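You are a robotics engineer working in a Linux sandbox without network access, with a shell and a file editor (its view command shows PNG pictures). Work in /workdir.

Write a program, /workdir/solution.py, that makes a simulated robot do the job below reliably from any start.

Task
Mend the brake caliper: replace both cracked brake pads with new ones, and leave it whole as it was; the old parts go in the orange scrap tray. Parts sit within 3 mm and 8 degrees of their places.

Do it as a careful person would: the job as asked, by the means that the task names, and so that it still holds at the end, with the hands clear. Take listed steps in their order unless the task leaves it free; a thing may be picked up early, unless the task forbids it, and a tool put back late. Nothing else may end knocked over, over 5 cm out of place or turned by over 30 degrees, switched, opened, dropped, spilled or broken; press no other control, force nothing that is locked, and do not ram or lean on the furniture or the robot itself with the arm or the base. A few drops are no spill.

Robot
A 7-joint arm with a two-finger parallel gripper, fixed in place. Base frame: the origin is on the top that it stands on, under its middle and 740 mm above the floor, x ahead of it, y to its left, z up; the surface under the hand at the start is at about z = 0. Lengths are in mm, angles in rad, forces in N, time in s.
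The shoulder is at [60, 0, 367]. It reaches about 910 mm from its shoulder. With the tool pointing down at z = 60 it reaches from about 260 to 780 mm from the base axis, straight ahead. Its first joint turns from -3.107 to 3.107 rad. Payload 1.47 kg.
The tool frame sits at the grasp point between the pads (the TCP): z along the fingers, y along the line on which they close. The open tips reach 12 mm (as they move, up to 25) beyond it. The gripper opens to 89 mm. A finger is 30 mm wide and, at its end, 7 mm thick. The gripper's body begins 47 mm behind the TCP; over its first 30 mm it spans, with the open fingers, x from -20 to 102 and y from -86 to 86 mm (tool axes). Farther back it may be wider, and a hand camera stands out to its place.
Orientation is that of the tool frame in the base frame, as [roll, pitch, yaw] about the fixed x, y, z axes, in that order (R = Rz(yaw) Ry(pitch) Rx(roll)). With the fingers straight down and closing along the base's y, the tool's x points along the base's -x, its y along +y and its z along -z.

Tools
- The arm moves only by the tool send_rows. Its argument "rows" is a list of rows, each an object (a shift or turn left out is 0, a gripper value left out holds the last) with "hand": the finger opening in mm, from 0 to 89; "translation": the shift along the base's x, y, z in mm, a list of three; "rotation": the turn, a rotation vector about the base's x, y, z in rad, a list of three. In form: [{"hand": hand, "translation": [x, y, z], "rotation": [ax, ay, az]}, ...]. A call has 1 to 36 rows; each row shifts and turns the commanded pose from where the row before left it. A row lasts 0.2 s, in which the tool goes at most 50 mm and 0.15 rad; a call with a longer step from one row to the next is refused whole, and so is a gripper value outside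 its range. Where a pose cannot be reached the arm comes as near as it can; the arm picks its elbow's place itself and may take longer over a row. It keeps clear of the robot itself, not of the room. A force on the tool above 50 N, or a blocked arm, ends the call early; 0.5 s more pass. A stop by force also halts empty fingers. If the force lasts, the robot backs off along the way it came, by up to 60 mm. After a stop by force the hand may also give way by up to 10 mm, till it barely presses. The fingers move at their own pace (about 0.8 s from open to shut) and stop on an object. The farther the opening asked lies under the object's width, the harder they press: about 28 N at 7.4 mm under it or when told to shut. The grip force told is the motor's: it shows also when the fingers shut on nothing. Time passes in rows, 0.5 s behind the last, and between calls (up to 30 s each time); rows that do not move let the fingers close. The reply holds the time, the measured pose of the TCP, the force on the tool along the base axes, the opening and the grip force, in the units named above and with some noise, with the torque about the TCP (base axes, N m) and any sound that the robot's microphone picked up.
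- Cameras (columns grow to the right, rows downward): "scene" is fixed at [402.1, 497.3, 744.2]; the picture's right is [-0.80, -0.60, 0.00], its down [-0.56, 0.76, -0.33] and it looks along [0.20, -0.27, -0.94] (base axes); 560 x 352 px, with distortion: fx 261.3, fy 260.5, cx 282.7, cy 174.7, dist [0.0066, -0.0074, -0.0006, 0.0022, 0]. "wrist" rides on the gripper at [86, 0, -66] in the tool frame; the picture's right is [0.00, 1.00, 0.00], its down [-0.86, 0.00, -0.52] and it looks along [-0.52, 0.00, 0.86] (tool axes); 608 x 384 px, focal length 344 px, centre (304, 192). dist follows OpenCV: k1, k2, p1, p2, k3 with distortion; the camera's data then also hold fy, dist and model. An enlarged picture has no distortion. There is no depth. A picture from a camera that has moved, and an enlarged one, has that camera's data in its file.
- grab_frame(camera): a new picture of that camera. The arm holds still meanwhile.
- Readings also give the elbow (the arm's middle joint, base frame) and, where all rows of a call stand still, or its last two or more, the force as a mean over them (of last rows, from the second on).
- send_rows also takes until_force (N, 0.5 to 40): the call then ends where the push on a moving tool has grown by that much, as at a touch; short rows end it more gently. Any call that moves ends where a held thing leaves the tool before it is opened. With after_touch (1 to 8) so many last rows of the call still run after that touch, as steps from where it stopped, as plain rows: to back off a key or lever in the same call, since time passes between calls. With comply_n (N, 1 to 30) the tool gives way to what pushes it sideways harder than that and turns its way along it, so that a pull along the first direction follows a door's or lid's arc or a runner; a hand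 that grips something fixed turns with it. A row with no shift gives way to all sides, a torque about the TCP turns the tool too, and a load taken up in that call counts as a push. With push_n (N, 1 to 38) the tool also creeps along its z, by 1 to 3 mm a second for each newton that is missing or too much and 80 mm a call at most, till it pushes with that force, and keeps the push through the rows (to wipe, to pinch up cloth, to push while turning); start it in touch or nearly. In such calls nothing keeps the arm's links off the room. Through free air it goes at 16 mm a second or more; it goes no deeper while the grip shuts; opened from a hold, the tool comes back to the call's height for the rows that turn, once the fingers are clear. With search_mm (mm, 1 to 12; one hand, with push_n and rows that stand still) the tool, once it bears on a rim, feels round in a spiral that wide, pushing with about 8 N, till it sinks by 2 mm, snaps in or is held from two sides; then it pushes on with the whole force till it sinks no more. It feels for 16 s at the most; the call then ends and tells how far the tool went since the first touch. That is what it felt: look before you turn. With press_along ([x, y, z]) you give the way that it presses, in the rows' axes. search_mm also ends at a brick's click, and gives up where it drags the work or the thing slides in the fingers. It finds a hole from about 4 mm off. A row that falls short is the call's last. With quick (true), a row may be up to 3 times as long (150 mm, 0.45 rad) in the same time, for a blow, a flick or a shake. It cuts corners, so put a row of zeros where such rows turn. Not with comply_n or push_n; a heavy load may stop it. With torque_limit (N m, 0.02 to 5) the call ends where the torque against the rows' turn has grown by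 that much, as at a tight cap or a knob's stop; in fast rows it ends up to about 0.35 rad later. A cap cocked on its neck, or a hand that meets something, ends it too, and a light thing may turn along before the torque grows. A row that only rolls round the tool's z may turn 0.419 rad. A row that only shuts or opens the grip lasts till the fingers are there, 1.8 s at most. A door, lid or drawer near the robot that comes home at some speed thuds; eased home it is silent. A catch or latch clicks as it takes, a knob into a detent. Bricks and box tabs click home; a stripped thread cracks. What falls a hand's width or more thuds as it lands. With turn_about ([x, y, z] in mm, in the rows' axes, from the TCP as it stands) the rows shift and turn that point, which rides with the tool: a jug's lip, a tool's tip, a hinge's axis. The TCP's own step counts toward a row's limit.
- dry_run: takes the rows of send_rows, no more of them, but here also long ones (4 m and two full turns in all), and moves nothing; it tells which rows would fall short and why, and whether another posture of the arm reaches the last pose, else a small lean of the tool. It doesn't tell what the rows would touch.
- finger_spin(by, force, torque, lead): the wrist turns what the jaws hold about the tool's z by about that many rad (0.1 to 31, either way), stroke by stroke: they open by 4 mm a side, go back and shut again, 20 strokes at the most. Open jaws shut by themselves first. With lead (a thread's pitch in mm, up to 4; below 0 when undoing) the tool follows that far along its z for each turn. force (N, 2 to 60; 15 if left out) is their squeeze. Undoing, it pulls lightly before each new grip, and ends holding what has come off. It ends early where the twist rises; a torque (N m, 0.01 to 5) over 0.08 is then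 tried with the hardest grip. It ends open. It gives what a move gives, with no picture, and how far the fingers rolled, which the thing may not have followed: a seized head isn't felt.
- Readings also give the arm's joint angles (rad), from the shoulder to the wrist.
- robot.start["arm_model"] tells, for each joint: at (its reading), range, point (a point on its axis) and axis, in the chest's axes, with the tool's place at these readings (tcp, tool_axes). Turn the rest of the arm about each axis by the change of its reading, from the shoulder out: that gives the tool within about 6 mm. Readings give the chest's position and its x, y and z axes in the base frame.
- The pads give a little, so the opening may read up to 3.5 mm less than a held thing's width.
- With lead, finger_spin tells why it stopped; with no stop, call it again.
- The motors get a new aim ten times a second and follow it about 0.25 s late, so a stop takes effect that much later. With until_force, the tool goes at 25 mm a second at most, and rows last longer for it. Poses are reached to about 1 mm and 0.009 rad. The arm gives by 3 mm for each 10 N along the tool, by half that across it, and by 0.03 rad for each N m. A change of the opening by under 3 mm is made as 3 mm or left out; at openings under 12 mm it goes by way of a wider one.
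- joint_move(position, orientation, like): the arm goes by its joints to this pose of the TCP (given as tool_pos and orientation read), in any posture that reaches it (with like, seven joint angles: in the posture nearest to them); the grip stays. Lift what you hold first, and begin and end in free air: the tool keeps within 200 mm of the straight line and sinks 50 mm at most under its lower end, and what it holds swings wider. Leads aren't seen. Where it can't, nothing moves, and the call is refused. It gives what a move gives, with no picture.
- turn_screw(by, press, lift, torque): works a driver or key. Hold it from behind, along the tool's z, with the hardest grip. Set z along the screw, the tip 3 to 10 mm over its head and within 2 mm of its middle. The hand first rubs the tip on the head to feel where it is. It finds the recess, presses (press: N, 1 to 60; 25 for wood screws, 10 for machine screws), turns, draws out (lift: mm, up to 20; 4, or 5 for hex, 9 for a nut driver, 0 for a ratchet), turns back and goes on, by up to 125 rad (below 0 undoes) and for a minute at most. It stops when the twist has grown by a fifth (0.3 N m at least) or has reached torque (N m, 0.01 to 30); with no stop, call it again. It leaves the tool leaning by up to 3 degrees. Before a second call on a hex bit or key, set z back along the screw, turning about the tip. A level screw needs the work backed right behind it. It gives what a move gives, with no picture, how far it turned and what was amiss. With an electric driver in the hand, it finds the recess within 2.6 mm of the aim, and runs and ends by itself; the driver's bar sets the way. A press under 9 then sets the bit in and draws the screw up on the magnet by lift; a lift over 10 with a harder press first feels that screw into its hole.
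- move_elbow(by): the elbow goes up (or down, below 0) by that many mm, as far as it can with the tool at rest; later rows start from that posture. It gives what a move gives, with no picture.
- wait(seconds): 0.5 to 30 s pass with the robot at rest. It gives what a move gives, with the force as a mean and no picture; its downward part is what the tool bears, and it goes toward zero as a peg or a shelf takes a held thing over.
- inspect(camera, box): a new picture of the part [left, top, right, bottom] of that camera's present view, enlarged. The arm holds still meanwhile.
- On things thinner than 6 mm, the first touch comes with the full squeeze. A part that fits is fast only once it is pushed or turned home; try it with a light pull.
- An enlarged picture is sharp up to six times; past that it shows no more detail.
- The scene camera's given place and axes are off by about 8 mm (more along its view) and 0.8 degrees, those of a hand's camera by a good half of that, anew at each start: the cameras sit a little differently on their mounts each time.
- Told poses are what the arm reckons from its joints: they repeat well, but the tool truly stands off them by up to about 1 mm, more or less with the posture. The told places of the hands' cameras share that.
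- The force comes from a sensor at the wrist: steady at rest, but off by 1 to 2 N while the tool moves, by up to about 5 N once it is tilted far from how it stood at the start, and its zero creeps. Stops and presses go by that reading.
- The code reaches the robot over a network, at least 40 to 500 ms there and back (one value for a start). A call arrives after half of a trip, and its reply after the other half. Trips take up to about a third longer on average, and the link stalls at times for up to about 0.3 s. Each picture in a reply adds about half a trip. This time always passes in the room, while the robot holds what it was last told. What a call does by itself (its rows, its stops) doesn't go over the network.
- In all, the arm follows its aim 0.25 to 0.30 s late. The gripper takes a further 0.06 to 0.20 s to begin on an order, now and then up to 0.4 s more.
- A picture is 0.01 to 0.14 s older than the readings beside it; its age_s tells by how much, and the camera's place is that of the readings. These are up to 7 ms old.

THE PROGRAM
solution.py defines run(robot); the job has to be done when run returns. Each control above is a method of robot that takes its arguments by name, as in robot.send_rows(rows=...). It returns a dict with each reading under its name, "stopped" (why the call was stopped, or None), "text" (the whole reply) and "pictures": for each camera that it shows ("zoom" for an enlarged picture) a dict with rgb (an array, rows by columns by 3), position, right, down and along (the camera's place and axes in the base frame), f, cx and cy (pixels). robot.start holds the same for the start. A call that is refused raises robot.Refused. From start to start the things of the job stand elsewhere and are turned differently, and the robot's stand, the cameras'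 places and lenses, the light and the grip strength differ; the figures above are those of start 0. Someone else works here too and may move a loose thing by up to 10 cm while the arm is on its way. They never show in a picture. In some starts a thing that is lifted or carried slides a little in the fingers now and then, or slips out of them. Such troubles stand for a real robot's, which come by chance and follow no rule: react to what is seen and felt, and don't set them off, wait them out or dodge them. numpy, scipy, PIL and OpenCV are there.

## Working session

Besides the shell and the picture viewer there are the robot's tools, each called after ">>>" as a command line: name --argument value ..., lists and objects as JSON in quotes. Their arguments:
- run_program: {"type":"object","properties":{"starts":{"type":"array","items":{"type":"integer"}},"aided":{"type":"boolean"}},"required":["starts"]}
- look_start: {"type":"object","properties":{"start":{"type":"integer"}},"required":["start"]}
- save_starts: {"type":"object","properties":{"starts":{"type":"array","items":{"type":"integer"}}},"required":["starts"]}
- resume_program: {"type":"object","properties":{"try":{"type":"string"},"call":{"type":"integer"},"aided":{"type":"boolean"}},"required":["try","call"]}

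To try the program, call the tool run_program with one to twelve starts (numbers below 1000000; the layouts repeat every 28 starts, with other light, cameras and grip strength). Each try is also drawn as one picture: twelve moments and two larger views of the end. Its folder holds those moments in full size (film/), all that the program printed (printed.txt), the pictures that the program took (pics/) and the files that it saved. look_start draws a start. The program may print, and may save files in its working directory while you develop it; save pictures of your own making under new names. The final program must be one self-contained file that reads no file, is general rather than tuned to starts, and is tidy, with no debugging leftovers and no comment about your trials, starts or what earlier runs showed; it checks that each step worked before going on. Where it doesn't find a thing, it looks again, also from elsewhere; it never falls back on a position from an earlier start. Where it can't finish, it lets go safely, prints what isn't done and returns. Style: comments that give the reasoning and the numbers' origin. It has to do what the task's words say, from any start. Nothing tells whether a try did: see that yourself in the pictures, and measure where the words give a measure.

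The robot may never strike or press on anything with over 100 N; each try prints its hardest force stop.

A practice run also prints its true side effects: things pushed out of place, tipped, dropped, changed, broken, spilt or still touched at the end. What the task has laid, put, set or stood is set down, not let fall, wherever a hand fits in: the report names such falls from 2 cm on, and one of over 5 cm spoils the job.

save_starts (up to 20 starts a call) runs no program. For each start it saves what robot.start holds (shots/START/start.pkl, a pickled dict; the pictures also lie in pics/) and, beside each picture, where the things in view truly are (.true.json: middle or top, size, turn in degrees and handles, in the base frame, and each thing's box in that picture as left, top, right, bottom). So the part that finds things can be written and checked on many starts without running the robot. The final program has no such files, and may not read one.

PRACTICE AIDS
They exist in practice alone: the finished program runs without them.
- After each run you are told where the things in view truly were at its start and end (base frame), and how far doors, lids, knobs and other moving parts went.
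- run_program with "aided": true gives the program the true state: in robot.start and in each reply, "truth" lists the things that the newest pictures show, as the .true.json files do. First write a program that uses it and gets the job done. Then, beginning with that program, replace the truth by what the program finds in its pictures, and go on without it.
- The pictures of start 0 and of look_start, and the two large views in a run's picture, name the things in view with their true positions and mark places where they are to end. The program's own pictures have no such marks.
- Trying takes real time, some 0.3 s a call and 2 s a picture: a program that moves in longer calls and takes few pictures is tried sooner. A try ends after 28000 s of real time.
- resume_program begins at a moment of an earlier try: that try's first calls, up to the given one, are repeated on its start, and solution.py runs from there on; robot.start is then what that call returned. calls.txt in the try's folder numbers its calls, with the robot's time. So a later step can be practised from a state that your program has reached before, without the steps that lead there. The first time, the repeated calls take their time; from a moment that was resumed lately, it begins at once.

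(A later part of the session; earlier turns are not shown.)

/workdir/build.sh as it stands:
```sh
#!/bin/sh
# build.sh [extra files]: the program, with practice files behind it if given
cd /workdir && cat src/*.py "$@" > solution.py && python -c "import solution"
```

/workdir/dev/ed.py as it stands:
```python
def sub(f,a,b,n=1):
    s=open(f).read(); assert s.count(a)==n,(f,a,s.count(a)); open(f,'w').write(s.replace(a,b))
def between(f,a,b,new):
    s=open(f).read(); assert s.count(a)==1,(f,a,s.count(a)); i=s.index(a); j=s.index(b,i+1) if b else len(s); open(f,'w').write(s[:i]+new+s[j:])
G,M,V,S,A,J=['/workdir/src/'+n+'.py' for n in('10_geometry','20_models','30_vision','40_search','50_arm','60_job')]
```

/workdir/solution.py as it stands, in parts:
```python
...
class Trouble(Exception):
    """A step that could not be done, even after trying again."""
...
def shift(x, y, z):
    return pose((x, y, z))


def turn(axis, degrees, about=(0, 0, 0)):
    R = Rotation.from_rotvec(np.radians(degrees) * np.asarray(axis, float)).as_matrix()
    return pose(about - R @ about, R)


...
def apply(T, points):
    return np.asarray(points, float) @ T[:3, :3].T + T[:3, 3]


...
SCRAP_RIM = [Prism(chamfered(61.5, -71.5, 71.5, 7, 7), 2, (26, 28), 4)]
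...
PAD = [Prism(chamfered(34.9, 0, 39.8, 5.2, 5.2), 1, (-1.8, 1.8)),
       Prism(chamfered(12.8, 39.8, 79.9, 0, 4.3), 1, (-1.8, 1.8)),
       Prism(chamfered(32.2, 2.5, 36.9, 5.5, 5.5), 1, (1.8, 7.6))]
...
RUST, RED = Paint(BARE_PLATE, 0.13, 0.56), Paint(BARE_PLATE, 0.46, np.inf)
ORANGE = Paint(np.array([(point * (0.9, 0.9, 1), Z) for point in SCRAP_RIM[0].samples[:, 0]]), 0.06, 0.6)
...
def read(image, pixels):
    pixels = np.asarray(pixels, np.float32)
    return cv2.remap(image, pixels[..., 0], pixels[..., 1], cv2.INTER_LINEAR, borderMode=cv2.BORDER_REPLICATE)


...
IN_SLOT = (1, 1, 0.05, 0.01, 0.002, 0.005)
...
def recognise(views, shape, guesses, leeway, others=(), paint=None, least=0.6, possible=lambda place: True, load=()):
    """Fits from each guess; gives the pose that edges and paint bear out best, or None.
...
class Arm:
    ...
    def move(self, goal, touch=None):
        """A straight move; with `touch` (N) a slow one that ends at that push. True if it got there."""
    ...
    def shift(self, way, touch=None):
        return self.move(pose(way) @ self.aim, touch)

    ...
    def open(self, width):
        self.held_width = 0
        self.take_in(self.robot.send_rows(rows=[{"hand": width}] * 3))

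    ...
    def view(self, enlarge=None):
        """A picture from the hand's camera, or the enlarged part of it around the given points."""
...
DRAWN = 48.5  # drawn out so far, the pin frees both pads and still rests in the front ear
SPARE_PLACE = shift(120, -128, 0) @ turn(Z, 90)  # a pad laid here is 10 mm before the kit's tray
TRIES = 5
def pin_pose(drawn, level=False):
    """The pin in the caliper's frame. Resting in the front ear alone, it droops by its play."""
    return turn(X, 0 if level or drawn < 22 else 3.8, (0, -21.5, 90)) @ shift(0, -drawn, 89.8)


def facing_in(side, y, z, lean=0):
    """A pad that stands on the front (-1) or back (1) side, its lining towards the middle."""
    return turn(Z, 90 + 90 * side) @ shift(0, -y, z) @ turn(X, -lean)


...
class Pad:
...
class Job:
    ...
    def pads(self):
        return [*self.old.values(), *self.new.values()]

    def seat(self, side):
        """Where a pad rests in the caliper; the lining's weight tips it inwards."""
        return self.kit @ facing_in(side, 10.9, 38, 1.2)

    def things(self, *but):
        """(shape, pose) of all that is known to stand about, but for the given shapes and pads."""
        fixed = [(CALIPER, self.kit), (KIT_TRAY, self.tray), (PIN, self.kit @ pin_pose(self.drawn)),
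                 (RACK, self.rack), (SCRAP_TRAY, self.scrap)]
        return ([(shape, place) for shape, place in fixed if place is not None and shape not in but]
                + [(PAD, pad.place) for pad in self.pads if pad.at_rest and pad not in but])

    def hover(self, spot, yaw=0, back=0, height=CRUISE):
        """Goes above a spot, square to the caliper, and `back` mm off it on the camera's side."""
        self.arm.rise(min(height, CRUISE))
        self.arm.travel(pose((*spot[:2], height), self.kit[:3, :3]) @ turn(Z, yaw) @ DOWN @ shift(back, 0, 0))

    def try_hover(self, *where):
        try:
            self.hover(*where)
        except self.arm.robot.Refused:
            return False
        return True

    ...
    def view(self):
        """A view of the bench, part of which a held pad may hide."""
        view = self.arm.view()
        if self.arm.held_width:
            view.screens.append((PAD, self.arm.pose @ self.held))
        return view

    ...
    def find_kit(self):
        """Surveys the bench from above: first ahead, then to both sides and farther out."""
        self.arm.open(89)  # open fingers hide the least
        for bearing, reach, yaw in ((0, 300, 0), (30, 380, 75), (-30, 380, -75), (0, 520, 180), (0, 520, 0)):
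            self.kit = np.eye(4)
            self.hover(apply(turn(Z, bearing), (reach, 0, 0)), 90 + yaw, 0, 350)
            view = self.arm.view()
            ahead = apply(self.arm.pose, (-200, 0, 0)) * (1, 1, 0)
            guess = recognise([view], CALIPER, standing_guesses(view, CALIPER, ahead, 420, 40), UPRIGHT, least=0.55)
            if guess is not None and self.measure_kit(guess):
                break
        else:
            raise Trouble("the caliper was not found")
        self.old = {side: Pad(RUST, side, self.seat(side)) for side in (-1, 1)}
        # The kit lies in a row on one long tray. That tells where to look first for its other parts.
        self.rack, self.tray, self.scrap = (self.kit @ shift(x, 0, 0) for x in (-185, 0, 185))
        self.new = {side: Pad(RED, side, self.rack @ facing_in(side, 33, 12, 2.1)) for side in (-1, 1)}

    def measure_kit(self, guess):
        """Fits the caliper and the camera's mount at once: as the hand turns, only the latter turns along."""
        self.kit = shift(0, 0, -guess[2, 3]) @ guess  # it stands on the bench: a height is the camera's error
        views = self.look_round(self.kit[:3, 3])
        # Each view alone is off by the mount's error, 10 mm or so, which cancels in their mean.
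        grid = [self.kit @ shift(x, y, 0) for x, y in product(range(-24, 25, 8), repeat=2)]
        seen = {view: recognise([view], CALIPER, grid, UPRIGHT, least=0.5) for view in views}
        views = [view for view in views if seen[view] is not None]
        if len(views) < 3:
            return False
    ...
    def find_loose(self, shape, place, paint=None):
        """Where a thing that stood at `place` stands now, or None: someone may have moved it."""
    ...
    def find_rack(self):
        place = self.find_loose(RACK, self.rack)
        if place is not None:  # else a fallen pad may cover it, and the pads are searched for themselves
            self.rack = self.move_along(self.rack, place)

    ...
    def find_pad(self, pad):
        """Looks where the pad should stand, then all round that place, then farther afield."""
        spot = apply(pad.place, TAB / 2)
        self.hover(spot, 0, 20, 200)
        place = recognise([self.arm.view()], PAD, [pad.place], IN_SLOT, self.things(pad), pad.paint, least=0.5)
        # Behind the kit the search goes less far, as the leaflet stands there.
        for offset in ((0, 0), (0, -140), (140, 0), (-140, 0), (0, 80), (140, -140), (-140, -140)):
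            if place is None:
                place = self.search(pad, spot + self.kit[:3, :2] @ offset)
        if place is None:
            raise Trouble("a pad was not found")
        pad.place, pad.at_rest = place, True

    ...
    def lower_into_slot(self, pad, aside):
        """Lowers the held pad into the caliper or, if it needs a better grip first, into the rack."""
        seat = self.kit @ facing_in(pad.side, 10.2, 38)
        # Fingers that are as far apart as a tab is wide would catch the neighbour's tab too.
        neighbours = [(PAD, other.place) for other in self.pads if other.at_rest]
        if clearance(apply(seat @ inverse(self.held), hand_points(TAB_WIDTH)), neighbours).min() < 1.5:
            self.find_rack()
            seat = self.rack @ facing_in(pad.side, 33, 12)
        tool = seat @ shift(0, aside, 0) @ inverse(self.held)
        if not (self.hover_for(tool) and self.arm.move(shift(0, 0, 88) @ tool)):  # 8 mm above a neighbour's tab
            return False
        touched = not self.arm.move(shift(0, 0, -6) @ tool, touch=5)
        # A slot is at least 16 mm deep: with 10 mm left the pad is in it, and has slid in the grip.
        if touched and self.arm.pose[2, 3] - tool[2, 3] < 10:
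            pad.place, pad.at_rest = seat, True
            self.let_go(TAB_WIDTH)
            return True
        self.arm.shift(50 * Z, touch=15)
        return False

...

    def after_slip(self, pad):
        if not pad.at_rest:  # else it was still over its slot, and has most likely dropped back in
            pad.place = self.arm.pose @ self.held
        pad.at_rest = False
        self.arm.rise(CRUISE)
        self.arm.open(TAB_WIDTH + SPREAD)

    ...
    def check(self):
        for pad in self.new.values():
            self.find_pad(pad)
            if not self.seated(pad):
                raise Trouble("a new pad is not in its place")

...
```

```bash
cd /workdir && ./build.sh && awk 'length>120{print FILENAME": "FNR": "length}' src/*.py; python3 -m pyflakes solution.py 2>&1 | head; python3 - <<'E'
import re,ast
s=open('/workdir/solution.py').read()
t=ast.parse(s)
names=[n.name for n in ast.walk(t) if isinstance(n,(ast.FunctionDef,ast.ClassDef))]+[x.id for n in t.body if isinstance(n,ast.Assign) for x in ast.walk(n.targets[0]) if isinstance(x,ast.Name)]+[a.asname or a.name for n in t.body if isinstance(n,(ast.Import,ast.ImportFrom)) for a in n.names]
print('unused',[n for n in names if len(re.findall(r'\b'+n+r'\b',s))<2])
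E
sed -n '/def find_loose/,/def find_pin/p;/def take/,/def let_go/p;/- the steps/,$p' src/60_job.py
```

```text
python3.13: No module named pyflakes
unused ['run']
    def find_loose(self, shape, place, paint=None):
        """Where a thing that stood at `place` stands now, or None: someone may have moved it."""
        load = [inverse(place) @ pad.place for pad in self.pads if inside(place, pad.place)]

        def in_picture(guess):  # a strip of it at the picture's rim would match any parallel lines
            return view.shows(view.project(apply(guess, 0.6 * shape[0].corners))).all()

        # From 310 mm up, all of the scrap tray shows beside a held pad.
        for yaw, back, height in ((0, 0, 310), (0, 90, 380), (180, 90, 380), (90, 0, 380), (270, 0, 380)):
            if not self.try_hover(place[:3, 3], yaw, back, height):
                continue
            view = self.view()
            # Each of them looks the same after half a turn: the nearer reading is kept.
            guesses = [guess if apart(guess, place)[1] < 90 else guess @ turn(Z, 180)
                       for guess in standing_guesses(view, shape, place[:3, 3], 140, 20)]
            rough = recognise([view], shape, guesses, ON_BENCH, (), paint, 0.45, in_picture, load)
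            # A fit may settle on lines beside the true edges, so its neighbourhood is tried as well.
            guesses = [guess @ shift(x, y, 0) for guess in (place, rough) if guess is not None
                       for x, y in product((0, -3, 3), (0, -3, 3, -6, 6))]
            found = recognise([view], shape, guesses, ON_BENCH, (), paint, 0.7, in_picture, load)
            if found is not None:
                return found
        return None

    def move_along(self, before, after):
        """The pads in a thing that has been moved have gone with it. Gives the thing's new pose."""
        for pad in self.pads:
            if pad.at_rest and inside(before, pad.place):
                pad.place = after @ inverse(before) @ pad.place
        return after

    def find_caliper(self):
        """The first, closer measurement holds as long as a picture bears it out to 1 mm and degree."""
        self.hover(self.kit[:3, 3], 20)
        place = recognise([self.view()], CALIPER, [self.kit], ON_BENCH, self.things(CALIPER))
        if place is None or max(apart(place, self.kit)) > 1:
            place = self.find_loose(CALIPER, self.kit)
            if place is None:
                raise Trouble("the caliper was not found again")
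            self.kit = self.move_along(self.kit, place)
            views, others = self.look_round(place[:3, 3]), self.things(CALIPER)
            self.kit = self.move_along(place, fit(views, CALIPER, place, ON_BENCH, others))

    def find_rack(self):
        place = self.find_loose(RACK, self.rack)
        if place is not None:  # else a fallen pad may cover it, and the pads are searched for themselves
            self.rack = self.move_along(self.rack, place)

    def find_scrap(self):
        place = self.find_loose(SCRAP_RIM, self.scrap, ORANGE)
        if place is None:
            raise Trouble("the scrap tray was not found")
        self.scrap = self.move_along(self.scrap, place)

    def find_pin(self):
    def take(self, tool, width):
        """Comes in along the fingers, feeling its way, and grips. False if the thing isn't held."""
        arm, before = self.arm, tool @ shift(0, 0, -35)
        arm.open(width + SPREAD)
        above = shift(0, 0, max(0, 155 - before[2, 3])) @ before  # from this height the tips clear all tabs
        turned = apart(arm.aim, tool)[1] < 15 or self.hover_for(before)
        if not (turned and arm.move(above) and arm.move(before, touch=5)):
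            return False
        if not arm.move(tool, touch=5):
            arm.shift(-2 * tool[:3, 2])  # off what it touched, as the tips reach farther when they shut
        if apart(arm.pose, tool)[0] < 5 and arm.grip(width):
            return True
        self.let_go(width)
        return False

    def let_go(self, width):
    # ------------------------------------------------------------ the steps

    def draw_pin(self):
        """Draws the pin until both pads are free, and leaves it resting in the front ear."""
        for _ in range(TRIES):
            self.find_pin()
            if self.drawn > DRAWN - 2:
                return
            if self.take(self.kit @ pin_pose(self.drawn) @ PIN_GRIP, HEAD_WIDTH):
                with suppress(Slipped):
                    if self.arm.move(self.kit @ pin_pose(DRAWN, level=True) @ PIN_GRIP, touch=38):
                        self.arm.move(self.kit @ pin_pose(DRAWN) @ PIN_GRIP, touch=5)
                self.let_go(HEAD_WIDTH)
        raise Trouble("the pin does not come out")

    def scrap_pad(self, side):
        pad = self.old[side]
        for _ in range(TRIES):
            self.find_caliper()
            self.find_pad(pad)
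            try:
                if self.pick(pad):
                    self.lay_in_scrap(pad)
            except Slipped:
                self.after_slip(pad)
            if not pad.at_rest and self.in_scrap(pad):
                return
        raise Trouble("a cracked pad could not be brought to the scrap tray")

    def fit_pad(self, side):
        pad = self.new[side]
        for _ in range(2 * TRIES):  # a fallen pad takes up to three grips, and the last round only looks
            if inside(self.kit, pad.place):
                self.find_caliper()
            else:
                self.find_rack()
            self.find_pad(pad)
            if self.seated(pad):
                return
            try:
                if self.pick(pad):
                    self.insert(pad)
            except Slipped:
                self.after_slip(pad)
        raise Trouble("a new pad could not be seated")

    def push_pin(self):
        """Pushes the pin home. The far ear leaves it 0.5 mm, so where it catches it tries beside that."""
        for _ in range(TRIES):
            self.find_pin()
            if self.drawn < 1.5:
                return
            if not self.take(self.kit @ pin_pose(self.drawn) @ PIN_GRIP, HEAD_WIDTH):
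                continue
            with suppress(Slipped):
                drawn = self.drawn
                for x, z in ((0, 0), (0, -1), (0, 1), (1, 0), (-1, 0), (0, -2), (1, -1), (-1, -1), (0, 2)):
                    line = self.kit @ shift(0.8 * x, 0, 0.8 * z)
                    self.arm.move(line @ pin_pose(drawn, level=True) @ PIN_GRIP)
                    self.arm.move(line @ pin_pose(-3) @ PIN_GRIP, touch=8)
                    left = -(inverse(self.kit) @ self.arm.pose @ inverse(PIN_GRIP))[1, 3]
                    if left < 2.5:
                        break
                    drawn = min(left + 4, DRAWN)
            self.let_go(HEAD_WIDTH)
        raise Trouble("the pin does not go home")

    def check(self):
        for pad in self.new.values():
            self.find_pad(pad)
            if not self.seated(pad):
                raise Trouble("a new pad is not in its place")

    def withdraw(self):
        """Lays a pad that is still held on the bench, or else on what is below it, and takes the hand clear."""
        mishaps = (Slipped, Trouble, self.arm.robot.Refused)
        with suppress(*mishaps):
            for pad in self.pads:
                if self.arm.held_width and not pad.at_rest:
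                    self.lay_down(pad, self.tray @ SPARE_PLACE)
        with suppress(*mishaps):
            if self.arm.held_width:
                self.arm.shift((30 - self.arm.aim[2, 3]) * Z, touch=4)
                self.let_go(self.arm.held_width)
        self.arm.rise(CRUISE + 50)


def run(robot):
    job = Job(robot)
    steps = [("find the caliper", job.find_kit),
             ("draw the pin", job.draw_pin),
             ("put the front cracked pad in the scrap tray", lambda: job.scrap_pad(-1)),
             ("put the back cracked pad in the scrap tray", lambda: job.scrap_pad(1)),
             ("fit the front new pad", lambda: job.fit_pad(-1)),
             ("fit the back new pad", lambda: job.fit_pad(1)),
             ("push the pin home", job.push_pin),
             ("check the caliper", job.check)]
    for done, (_, step) in enumerate(steps):
        try:
            step()
        except (Trouble, robot.Refused) as reason:
            print(f"Stopped: {reason}. Not done: {'; '.join(name for name, _ in steps[done:])}.")
            break
    else:
        print("Done: both pads are replaced, the pin is home and the cracked pads are in the scrap tray.")
    job.withdraw()
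```

```bash
cd /workdir && cat > src/00_head.py <<'E'
"""Mends the brake caliper: draws its pin, scraps both cracked pads, fits the new ones, pushes the pin home.

Everything is found by fitting the edges of simple solid models to the hand camera's pictures. That
camera's mounting error is larger than a pad's play in its slot, so it is first measured on the
caliper itself. Moves that may touch something are slow and end at a light push, and a look
confirms each step before the next begins. Lengths are in mm, forces in N and turns in degrees.
"""
E
cat > /tmp/e.py <<'E'
exec(open('dev/ed.py').read())
sub(J,'''            self.hover(apply(turn(Z, bearing), (reach, 0, 0)), 90 + yaw, 0, 350)
''','''            if not self.try_hover(apply(turn(Z, bearing), (reach, 0, 0)), 90 + yaw, 0, 350):
                continue
''')
between(J,'''            if guess is not None and self.measure_kit(guess):''','    def measure_kit(','''            if guess is not None and self.measure_kit(guess):
                self.tray = self.kit
                self.old = {side: Pad(RUST, side, self.seat(side)) for side in (-1, 1)}
                return
        raise Trouble("the caliper was not found")

    def find_supplies(self):
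        """The scrap tray is looked for at both ends of the kit's long tray, and the rack opposite to it."""
        for end in (185, -185):
            self.scrap = self.find_loose(SCRAP_RIM, self.tray @ shift(end, 0, 0), ORANGE)
            if self.scrap is not None:
                self.rack = self.tray @ shift(-end, 0, 0)
                self.new = {side: Pad(RED, side, self.rack @ facing_in(side, *RACK_SLOT, 2.1)) for side in (-1, 1)}
                self.find_rack()
                return
        raise Trouble("the scrap tray was not found")

''')
sub(J,'facing_in(pad.side, 33, 12)','facing_in(pad.side, *RACK_SLOT)')
sub(J,'facing_in(pad.side, 10.2, 38)','facing_in(pad.side, *CALIPER_SLOT)')
sub(J,'''SPARE_PLACE =''','''CALIPER_SLOT = 10.2, 38  # y and z of a pad with 1.5 mm of play both to the middle rib and to the ear
RACK_SLOT = 33, 12  # the same between two rails of the rack
SPARE_PLACE =''')
sub(J,'''        self.hover(spot, 0, 20, 200)
        place = recognise([self.arm.view()], PAD, [pad.place], IN_SLOT, self.things(pad), pad.paint, least=0.5)
''','''        views = [self.view()] if self.try_hover(spot, 0, 20, 200) else []
        place = recognise(views, PAD, [pad.place], IN_SLOT, self.things(pad), pad.paint, least=0.5)
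''')
sub(J,'''             ("draw the pin"''','''             ("find the scrap tray and the rack", job.find_supplies),
             ("draw the pin"''')
sub(J,'''    def try_hover(self, *where):
''','''    def try_hover(self, *where):
        """Like hover, but False if the arm can't get there."""
''')
sub(J,'''    def after_slip(self, pad):
''','''    def after_slip(self, pad):
        """Notes where to look for a pad that has left the fingers, and takes the hand clear of it."""
''')
sub(J,'''    def check(self):
''','''    def check(self):
        """Pushing the pin through their tabs may have shifted the pads."""
''')
sub(J,'''                    if left < 2.5:
''','''                    if left < 2.5:  # the arm gives by 1.2 mm at that push, and reaches a pose to 1 mm
''')
sub(J,'''                with suppress(Slipped):
                    if self.arm.move(self.kit @ pin_pose(DRAWN, level''','''                with suppress(Slipped):  # a tight pin may take 35 N; then it is eased down into its droop
                    if self.arm.move(self.kit @ pin_pose(DRAWN, level''')
sub(J,"to 1 mm and degree.","to 1 mm and 1 degree.")
E
python3 /tmp/e.py && ./build.sh && awk 'length>120{print FILENAME": "FNR": "length}' solution.py; grep -n "truth\|pickle\|open(\"\|print" solution.py; wc -l solution.py
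```

```text
1198:            print(f"Stopped: {reason}. Not done: {'; '.join(name for name, _ in steps[done:])}.")
1201:        print("Done: both pads are replaced, the pin is home and the cracked pads are in the scrap tray.")
1202 solution.py
```

>>> run_program --starts '[1120,2241,3362,4483,5604,6725,7846,8967,10088,11209]'

```text
start 1120: the program ran to its end; ended at 382 s after 233 calls; force stops 0; side effects: none; picture: runs/028_start1120/film.png
truly, at the start (base frame, mm): new brake pad middle [235.0, 201.0, 52.0], turned 0.0 degrees; new brake pad middle [235.0, 259.0, 52.0], turned 180.0 degrees; pad pin middle [420.0, 222.0, 90.0], turned 0.0 degrees; cracked brake pad middle [420.0, 223.0, 78.0], turned 0.0 degrees; cracked brake pad middle [420.0, 237.0, 78.0], turned 180.0 degrees; scrap top [605.0, 230.0, 8.0], turned 0.0 degrees; yellow cloth middle [8.0, 316.0, 23.0], its own corners [[-89.0, 282.0, 1.0], [9.0, 366.0, 1.0], [121.0, 286.0, 1.0], [87.0, 313.0, 19.0]], 18% lying open; pad rack middle [235.0, 230.0, 16.0], turned 0.0 degrees; brake caliper middle [420.0, 230.0, 51.0], turned 0.0 degrees; grey job tray middle [420.0, 230.0, 6.0], turned 0.0 degrees
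truly, at the end (base frame, mm): new brake pad middle [420.0, 223.0, 78.0], turned 0.0 degrees; new brake pad middle [420.0, 237.0, 78.0], turned 180.0 degrees; pad pin middle [420.0, 222.0, 90.0], turned 0.0 degrees; cracked brake pad middle [606.0, 250.0, 13.0], turned -1.0 degrees; cracked brake pad middle [607.0, 204.0, 17.0], turned -180.0 degrees; scrap top [605.0, 230.0, 8.0], turned 0.0 degrees; brake caliper middle [420.0, 230.0, 51.0], turned 0.0 degrees; grey job tray middle [420.0, 230.0, 6.0], turned 0.0 degrees; pad rack middle [235.0, 230.0, 16.0], turned 0.0 degrees; leaflet middle [501.0, 519.0, 133.0], turned 2.0 degrees; orange scrap tray middle [605.0, 230.0, 17.0], turned 0.0 degrees
Done: both pads are replaced, the pin is home and the cracked pads are in the scrap tray.

start 2241: the program ran to its end; ended at 321 s after 233 calls; force stops 0; side effects: none; picture: runs/028_start2241/film.png
truly, at the start (base frame, mm): new brake pad middle [235.0, 201.0, 52.0], turned 0.0 degrees; new brake pad middle [235.0, 259.0, 52.0], turned 180.0 degrees; pad pin middle [420.0, 222.0, 90.0], turned 0.0 degrees; cracked brake pad middle [420.0, 223.0, 78.0], turned 0.0 degrees; cracked brake pad middle [420.0, 237.0, 78.0], turned 180.0 degrees; scrap top [605.0, 230.0, 8.0], turned 0.0 degrees; brake caliper middle [420.0, 230.0, 51.0], turned 0.0 degrees; pad rack middle [235.0, 230.0, 16.0], turned 0.0 degrees; leaflet middle [460.0, 449.0, 133.0], turned -7.0 degrees; grey job tray middle [420.0, 230.0, 6.0], turned 0.0 degrees; yellow cloth middle [8.0, 316.0, 23.0], its own corners [[-89.0, 282.0, 1.0], [9.0, 366.0, 1.0], [121.0, 286.0, 1.0], [87.0, 313.0, 19.0]], 18% lying open; orange scrap tray middle [605.0, 230.0, 17.0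], turned 0.0 degrees
truly, at the end (base frame, mm): new brake pad middle [420.0, 223.0, 78.0], turned 0.0 degrees; new brake pad middle [420.0, 237.0, 78.0], turned 180.0 degrees; pad pin middle [420.0, 222.0, 90.0], turned 0.0 degrees; cracked brake pad middle [605.0, 251.0, 13.0], turned 0.0 degrees; cracked brake pad middle [606.0, 215.0, 17.0], turned -180.0 degrees; scrap top [605.0, 230.0, 8.0], turned 0.0 degrees; brake caliper middle [420.0, 230.0, 51.0], turned 0.0 degrees; leaflet middle [460.0, 449.0, 133.0], turned -7.0 degrees; grey job tray middle [420.0, 230.0, 6.0], turned 0.0 degrees; pad rack middle [235.0, 229.0, 16.0], turned 0.0 degrees; orange scrap tray middle [605.0, 230.0, 17.0], turned 0.0 degrees
Done: both pads are replaced, the pin is home and the cracked pads are in the scrap tray.

start 3362: the program ran to its end; ended at 328 s after 233 calls; force stops 0; side effects: none; picture: runs/028_start3362/film.png
truly, at the start (base frame, mm): new brake pad middle [185.0, 201.0, 52.0], turned 0.0 degrees; new brake pad middle [185.0, 259.0, 52.0], turned 180.0 degrees; pad pin middle [370.0, 222.0, 90.0], turned 0.0 degrees; cracked brake pad middle [370.0, 223.0, 78.0], turned 0.0 degrees; cracked brake pad middle [370.0, 237.0, 78.0], turned 180.0 degrees; scrap top [555.0, 230.0, 8.0], turned 0.0 degrees; brake caliper middle [370.0, 230.0, 51.0], turned 0.0 degrees; orange scrap tray middle [555.0, 230.0, 17.0], turned 0.0 degrees; grey job tray middle [370.0, 230.0, 6.0], turned 0.0 degrees; adjuster nut middle [730.0, 36.0, 13.0], turned 0.0 degrees; inner release ramp middle [756.0, 97.0, 12.0], turned 155.0 degrees; pad rack middle [185.0, 230.0, 16.0], turned 0.0 degrees; release parts board middle [800.0, 73.0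, 10.0], turned 0.0 degrees; lock spring middle [810.0, 37.0, 16.0], turned 0.0 degrees
truly, at the end (base frame, mm): new brake pad middle [370.0, 223.0, 78.0], turned 0.0 degrees; new brake pad middle [370.0, 237.0, 78.0], turned -180.0 degrees; pad pin middle [370.0, 222.0, 90.0], turned 0.0 degrees; cracked brake pad middle [557.0, 253.0, 13.0], turned 1.0 degrees; cracked brake pad middle [557.0, 214.0, 17.0], turned -180.0 degrees; scrap top [555.0, 230.0, 8.0], turned 0.0 degrees; brake caliper middle [370.0, 230.0, 51.0], turned 0.0 degrees; grey job tray middle [370.0, 230.0, 6.0], turned 0.0 degrees; leaflet middle [434.0, 495.0, 133.0], turned 2.0 degrees; pad rack middle [185.0, 230.0, 16.0], turned 0.0 degrees; orange scrap tray middle [555.0, 230.0, 17.0], turned 0.0 degrees
Done: both pads are replaced, the pin is home and the cracked pads are in the scrap tray.

start 4483: the program ran to its end; ended at 416 s after 233 calls; force stops 0; side effects: none; picture: runs/028_start4483/film.png
truly, at the start (base frame, mm): new brake pad middle [235.0, 201.0, 52.0], turned 0.0 degrees; new brake pad middle [235.0, 259.0, 52.0], turned 180.0 degrees; pad pin middle [420.0, 222.0, 90.0], turned 0.0 degrees; cracked brake pad middle [420.0, 223.0, 78.0], turned 0.0 degrees; cracked brake pad middle [420.0, 237.0, 78.0], turned 180.0 degrees; scrap top [605.0, 230.0, 8.0], turned 0.0 degrees; brake caliper middle [420.0, 230.0, 51.0], turned 0.0 degrees; leaflet middle [459.0, 452.0, 133.0], turned -5.0 degrees; grey job tray middle [420.0, 230.0, 6.0], turned 0.0 degrees; pad rack middle [235.0, 230.0, 16.0], turned 0.0 degrees; orange scrap tray middle [605.0, 230.0, 17.0], turned 0.0 degrees
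truly, at the end (base frame, mm): new brake pad middle [420.0, 223.0, 78.0], turned 0.0 degrees; new brake pad middle [421.0, 237.0, 78.0], turned -180.0 degrees; pad pin middle [420.0, 222.0, 90.0], turned 0.0 degrees; cracked brake pad middle [606.0, 245.0, 13.0], turned 0.0 degrees; cracked brake pad middle [606.0, 204.0, 17.0], turned 180.0 degrees; scrap top [605.0, 230.0, 8.0], turned 0.0 degrees; brake caliper middle [420.0, 230.0, 51.0], turned 0.0 degrees; leaflet middle [459.0, 452.0, 133.0], turned -5.0 degrees; grey job tray middle [420.0, 230.0, 6.0], turned 0.0 degrees; pad rack middle [235.0, 230.0, 16.0], turned 0.0 degrees; orange scrap tray middle [605.0, 230.0, 17.0], turned 0.0 degrees
Done: both pads are replaced, the pin is home and the cracked pads are in the scrap tray.

start 5604: the program ran to its end; ended at 313 s after 233 calls; force stops 0; side effects: none; picture: runs/028_start5604/film.png
truly, at the start (base frame, mm): new brake pad middle [235.0, 201.0, 52.0], turned 0.0 degrees; new brake pad middle [235.0, 259.0, 52.0], turned 180.0 degrees; pad pin middle [420.0, 222.0, 90.0], turned 0.0 degrees; cracked brake pad middle [420.0, 223.0, 78.0], turned 0.0 degrees; cracked brake pad middle [420.0, 237.0, 78.0], turned 180.0 degrees; scrap top [605.0, 230.0, 8.0], turned 0.0 degrees; brake caliper middle [420.0, 230.0, 51.0], turned 0.0 degrees; leaflet middle [429.0, 505.0, 133.0], turned 7.0 degrees; grey job tray middle [420.0, 230.0, 6.0], turned 0.0 degrees; orange scrap tray middle [605.0, 230.0, 17.0], turned 0.0 degrees; pad rack middle [235.0, 230.0, 16.0], turned 0.0 degrees
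truly, at the end (base frame, mm): new brake pad middle [420.0, 223.0, 78.0], turned 0.0 degrees; new brake pad middle [420.0, 237.0, 78.0], turned -180.0 degrees; pad pin middle [420.0, 222.0, 90.0], turned 0.0 degrees; cracked brake pad middle [606.0, 250.0, 13.0], turned 0.0 degrees; cracked brake pad middle [607.0, 206.0, 17.0], turned -180.0 degrees; scrap top [605.0, 230.0, 8.0], turned 0.0 degrees; brake caliper middle [420.0, 230.0, 51.0], turned 0.0 degrees; grey job tray middle [420.0, 230.0, 6.0], turned 0.0 degrees; leaflet middle [429.0, 505.0, 133.0], turned 7.0 degrees; pad rack middle [235.0, 230.0, 16.0], turned 0.0 degrees; orange scrap tray middle [605.0, 230.0, 17.0], turned 0.0 degrees
Done: both pads are replaced, the pin is home and the cracked pads are in the scrap tray.

start 6725: the program ran to its end; ended at 328 s after 233 calls; force stops 0; side effects: none; picture: runs/028_start6725/film.png
truly, at the start (base frame, mm): new brake pad middle [235.0, 201.0, 52.0], turned 0.0 degrees; new brake pad middle [235.0, 259.0, 52.0], turned 180.0 degrees; pad pin middle [420.0, 222.0, 90.0], turned 0.0 degrees; cracked brake pad middle [420.0, 223.0, 78.0], turned 0.0 degrees; cracked brake pad middle [420.0, 237.0, 78.0], turned 180.0 degrees; scrap top [605.0, 230.0, 8.0], turned 0.0 degrees; yellow cloth middle [8.0, 316.0, 23.0], its own corners [[-89.0, 282.0, 1.0], [9.0, 366.0, 1.0], [121.0, 286.0, 1.0], [87.0, 313.0, 19.0]], 18% lying open; pad rack middle [235.0, 230.0, 16.0], turned 0.0 degrees; leaflet middle [523.0, 516.0, 133.0], turned -12.0 degrees; brake caliper middle [420.0, 230.0, 51.0], turned 0.0 degrees
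truly, at the end (base frame, mm): new brake pad middle [420.0, 223.0, 78.0], turned 0.0 degrees; new brake pad middle [420.0, 237.0, 78.0], turned -180.0 degrees; pad pin middle [420.0, 222.0, 90.0], turned 0.0 degrees; cracked brake pad middle [606.0, 252.0, 13.0], turned 0.0 degrees; cracked brake pad middle [607.0, 202.0, 17.0], turned 180.0 degrees; scrap top [605.0, 230.0, 8.0], turned 0.0 degrees; brake caliper middle [420.0, 230.0, 51.0], turned 0.0 degrees; grey job tray middle [420.0, 230.0, 6.0], turned 0.0 degrees; pad rack middle [235.0, 229.0, 16.0], turned 0.0 degrees; orange scrap tray middle [605.0, 230.0, 17.0], turned 0.0 degrees; leaflet middle [523.0, 516.0, 133.0], turned -12.0 degrees
Done: both pads are replaced, the pin is home and the cracked pads are in the scrap tray.

start 7846: the program ran to its end; ended at 315 s after 233 calls; force stops 0; side effects: none; picture: runs/028_start7846/film.png
truly, at the start (base frame, mm): new brake pad middle [235.0, 201.0, 52.0], turned 0.0 degrees; new brake pad middle [235.0, 259.0, 52.0], turned 180.0 degrees; pad pin middle [420.0, 222.0, 90.0], turned 0.0 degrees; cracked brake pad middle [420.0, 223.0, 78.0], turned 0.0 degrees; cracked brake pad middle [420.0, 237.0, 78.0], turned 180.0 degrees; scrap top [605.0, 230.0, 8.0], turned 0.0 degrees; yellow cloth middle [8.0, 316.0, 23.0], its own corners [[-89.0, 282.0, 1.0], [9.0, 366.0, 1.0], [121.0, 286.0, 1.0], [87.0, 313.0, 19.0]], 18% lying open; pad rack middle [235.0, 230.0, 16.0], turned 0.0 degrees; brake caliper middle [420.0, 230.0, 51.0], turned 0.0 degrees; grey job tray middle [420.0, 230.0, 6.0], turned 0.0 degrees; tappet middle [-176.0, 185.0, 28.0], turned 0.0 degrees; leaflet middle [499.0, 513.0, 133.0], turned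 -14.0 degrees
truly, at the end (base frame, mm): new brake pad middle [421.0, 223.0, 78.0], turned 0.0 degrees; new brake pad middle [420.0, 237.0, 78.0], turned -180.0 degrees; pad pin middle [420.0, 222.0, 90.0], turned 0.0 degrees; cracked brake pad middle [607.0, 248.0, 13.0], turned 0.0 degrees; cracked brake pad middle [606.0, 207.0, 17.0], turned -180.0 degrees; scrap top [605.0, 230.0, 8.0], turned 0.0 degrees; brake caliper middle [420.0, 230.0, 51.0], turned 0.0 degrees; grey job tray middle [420.0, 230.0, 6.0], turned 0.0 degrees; leaflet middle [499.0, 513.0, 133.0], turned -14.0 degrees; pad rack middle [235.0, 230.0, 16.0], turned 0.0 degrees; orange scrap tray middle [605.0, 230.0, 17.0], turned 0.0 degrees
Done: both pads are replaced, the pin is home and the cracked pads are in the scrap tray.

start 8967: the program ran to its end; ended at 403 s after 266 calls; force stops 0; side effects: none; picture: runs/028_start8967/film.png
truly, at the start (base frame, mm): new brake pad middle [235.0, 201.0, 52.0], turned 0.0 degrees; new brake pad middle [235.0, 259.0, 52.0], turned 180.0 degrees; pad pin middle [420.0, 222.0, 90.0], turned 0.0 degrees; cracked brake pad middle [420.0, 223.0, 78.0], turned 0.0 degrees; cracked brake pad middle [420.0, 237.0, 78.0], turned 180.0 degrees; scrap top [605.0, 230.0, 8.0], turned 0.0 degrees; brake caliper middle [420.0, 230.0, 51.0], turned 0.0 degrees; leaflet middle [407.0, 476.0, 133.0], turned 4.0 degrees; grey job tray middle [420.0, 230.0, 6.0], turned 0.0 degrees; orange scrap tray middle [605.0, 230.0, 17.0], turned 0.0 degrees; pad rack middle [235.0, 230.0, 16.0], turned 0.0 degrees
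truly, at the end (base frame, mm): new brake pad middle [420.0, 223.0, 78.0], turned 0.0 degrees; new brake pad middle [420.0, 237.0, 78.0], turned -180.0 degrees; pad pin middle [420.0, 222.0, 90.0], turned 0.0 degrees; cracked brake pad middle [606.0, 250.0, 13.0], turned 0.0 degrees; cracked brake pad middle [606.0, 205.0, 17.0], turned 180.0 degrees; scrap top [605.0, 230.0, 8.0], turned 0.0 degrees; brake caliper middle [420.0, 230.0, 51.0], turned 0.0 degrees; grey job tray middle [420.0, 230.0, 6.0], turned 0.0 degrees; leaflet middle [407.0, 476.0, 133.0], turned 4.0 degrees; pad rack middle [235.0, 230.0, 16.0], turned 0.0 degrees; orange scrap tray middle [605.0, 230.0, 17.0], turned 0.0 degrees
Done: both pads are replaced, the pin is home and the cracked pads are in the scrap tray.

start 10088: the program ran to its end; ended at 332 s after 233 calls; force stops 0; side effects: none; picture: runs/028_start10088/film.png
truly, at the start (base frame, mm): new brake pad middle [235.0, 151.0, 52.0], turned 0.0 degrees; new brake pad middle [235.0, 209.0, 52.0], turned 180.0 degrees; pad pin middle [420.0, 172.0, 90.0], turned 0.0 degrees; cracked brake pad middle [420.0, 173.0, 78.0], turned 0.0 degrees; cracked brake pad middle [420.0, 187.0, 78.0], turned 180.0 degrees; scrap top [605.0, 180.0, 8.0], turned 0.0 degrees; leaflet middle [496.0, 463.0, 133.0], turned 15.0 degrees; brake caliper middle [420.0, 180.0, 51.0], turned 0.0 degrees; grey job tray middle [420.0, 180.0, 6.0], turned 0.0 degrees; pad rack middle [235.0, 180.0, 16.0], turned 0.0 degrees; orange scrap tray middle [605.0, 180.0, 17.0], turned 0.0 degrees
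truly, at the end (base frame, mm): new brake pad middle [420.0, 173.0, 78.0], turned 0.0 degrees; new brake pad middle [420.0, 188.0, 78.0], turned -180.0 degrees; pad pin middle [420.0, 172.0, 90.0], turned 0.0 degrees; cracked brake pad middle [606.0, 201.0, 13.0], turned 0.0 degrees; cracked brake pad middle [607.0, 156.0, 17.0], turned -179.0 degrees; scrap top [605.0, 180.0, 8.0], turned 0.0 degrees; brake caliper middle [420.0, 180.0, 51.0], turned 0.0 degrees; grey job tray middle [420.0, 180.0, 6.0], turned 0.0 degrees; leaflet middle [496.0, 463.0, 133.0], turned 15.0 degrees; pad rack middle [235.0, 180.0, 16.0], turned 0.0 degrees; orange scrap tray middle [605.0, 180.0, 17.0], turned 0.0 degrees
Done: both pads are replaced, the pin is home and the cracked pads are in the scrap tray.

start 11209: the program ran to its end; ended at 333 s after 233 calls; force stops 0; side effects: none; picture: runs/028_start11209/film.png
truly, at the start (base frame, mm): new brake pad middle [235.0, 201.0, 52.0], turned 0.0 degrees; new brake pad middle [235.0, 259.0, 52.0], turned 180.0 degrees; pad pin middle [420.0, 222.0, 90.0], turned 0.0 degrees; cracked brake pad middle [420.0, 223.0, 78.0], turned 0.0 degrees; cracked brake pad middle [420.0, 237.0, 78.0], turned 180.0 degrees; scrap top [605.0, 230.0, 8.0], turned 0.0 degrees; pad rack middle [235.0, 230.0, 16.0], turned 0.0 degrees; yellow cloth middle [8.0, 316.0, 23.0], its own corners [[-89.0, 282.0, 1.0], [9.0, 366.0, 1.0], [121.0, 286.0, 1.0], [87.0, 313.0, 19.0]], 18% lying open; leaflet middle [515.0, 498.0, 133.0], turned -3.0 degrees; brake caliper middle [420.0, 230.0, 51.0], turned 0.0 degrees; grey job tray middle [420.0, 230.0, 6.0], turned 0.0 degrees
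truly, at the end (base frame, mm): new brake pad middle [421.0, 223.0, 78.0], turned 0.0 degrees; new brake pad middle [420.0, 238.0, 78.0], turned -180.0 degrees; pad pin middle [420.0, 222.0, 90.0], turned 0.0 degrees; cracked brake pad middle [607.0, 252.0, 13.0], turned 0.0 degrees; cracked brake pad middle [608.0, 203.0, 17.0], turned 180.0 degrees; scrap top [605.0, 230.0, 8.0], turned 0.0 degrees; brake caliper middle [420.0, 230.0, 51.0], turned 0.0 degrees; grey job tray middle [420.0, 230.0, 6.0], turned 0.0 degrees; leaflet middle [515.0, 498.0, 133.0], turned -3.0 degrees; pad rack middle [235.0, 230.0, 16.0], turned 0.0 degrees; orange scrap tray middle [605.0, 230.0, 17.0], turned 0.0 degrees
Done: both pads are replaced, the pin is home and the cracked pads are in the scrap tray.
```

View /workdir/runs/028_start8967/film.png

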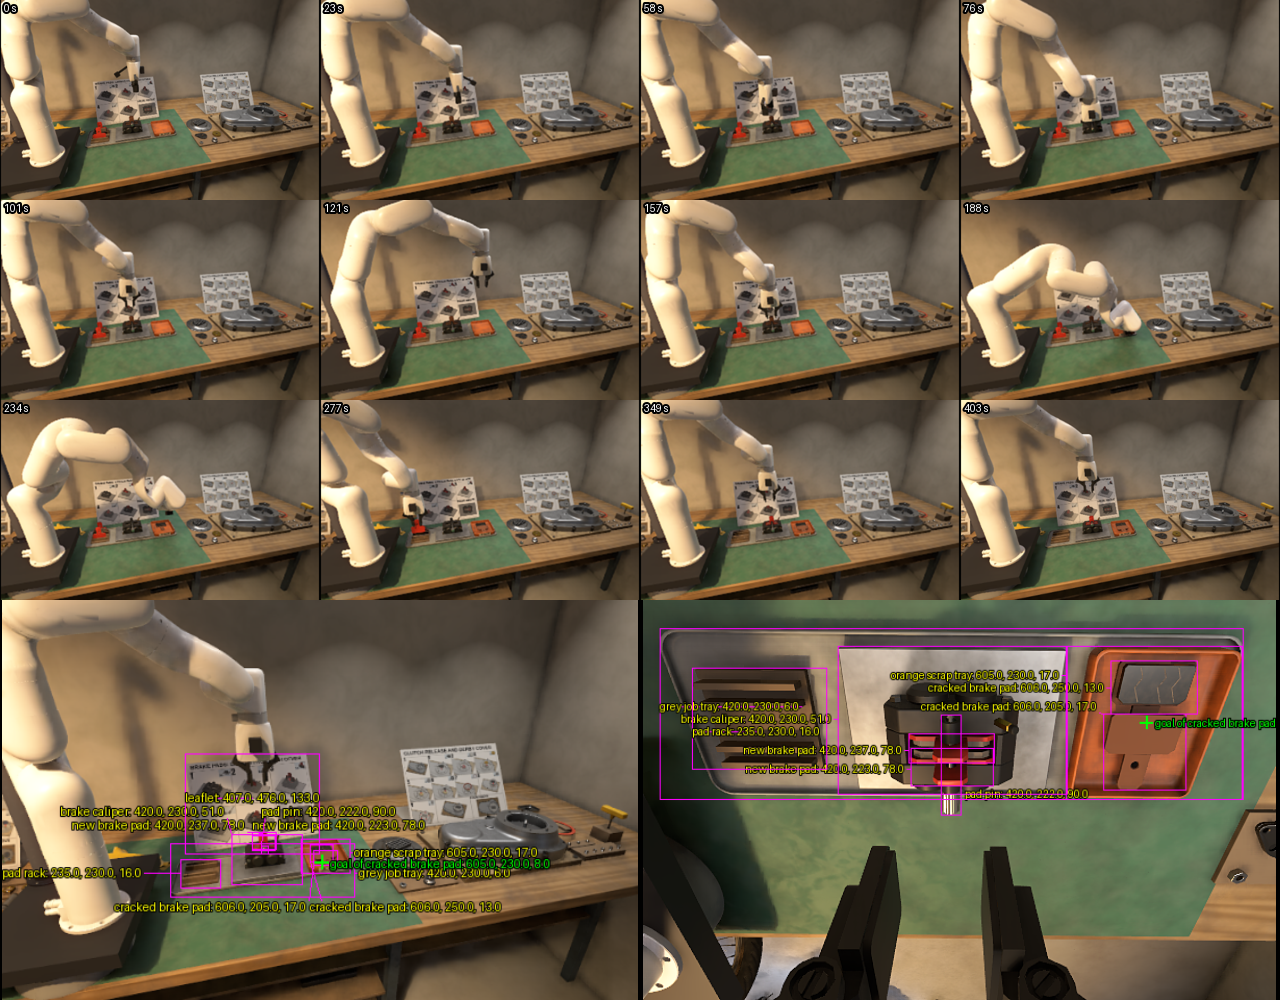

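```bash
cd /workdir && cp solution.py /tmp/solution_028.py; cat > dev/cmp.py <<'E'
import sys,glob,difflib
def seq(d): return [l.split()[3][0] for l in open(d+'/calls.txt') if l[0].isdigit() and len(l.split())>3]
ref=seq('/workdir/runs/028_start1120')
for d in sorted(sum((glob.glob(f'/workdir/runs/{a}*') for a in sys.argv[1:]),[])):
    s=seq(d)
    if s!=ref:
        i=next(k for k,(a,b) in enumerate(zip(s,ref)) if a!=b)
        print(d[14:],len(s)-len(ref),'extra from call',i+1,''.join(s[i-14:i])+'|'+''.join(s[i:i+len(s)-len(ref)+6]))
E
python3 dev/cmp.py 028; ls runs/028_start8967/pics | tr '\n' ' ' | cut -c1-400
```

```text
028_start8967 33 extra from call 69 sjwgjwgsssssss|sjwgjwgjwgjwgjwgjwgsjwgjwgsssssssjwgwgi
000_scene.json 000_scene.png 000_wrist.json 000_wrist.png 004_wrist.json 004_wrist.png 008_wrist.json 008_wrist.png 012_wrist.json 012_wrist.png 016_wrist.json 016_wrist.png 019_wrist.json 019_wrist.png 023_wrist.json 023_wrist.png 028_wrist.json 028_wrist.png 031_wrist.json 031_wrist.png 035_wrist.json 035_wrist.png 039_wrist.json 039_wrist.png 042_wrist.json 042_wrist.png 059_wrist.json 059_wris
```

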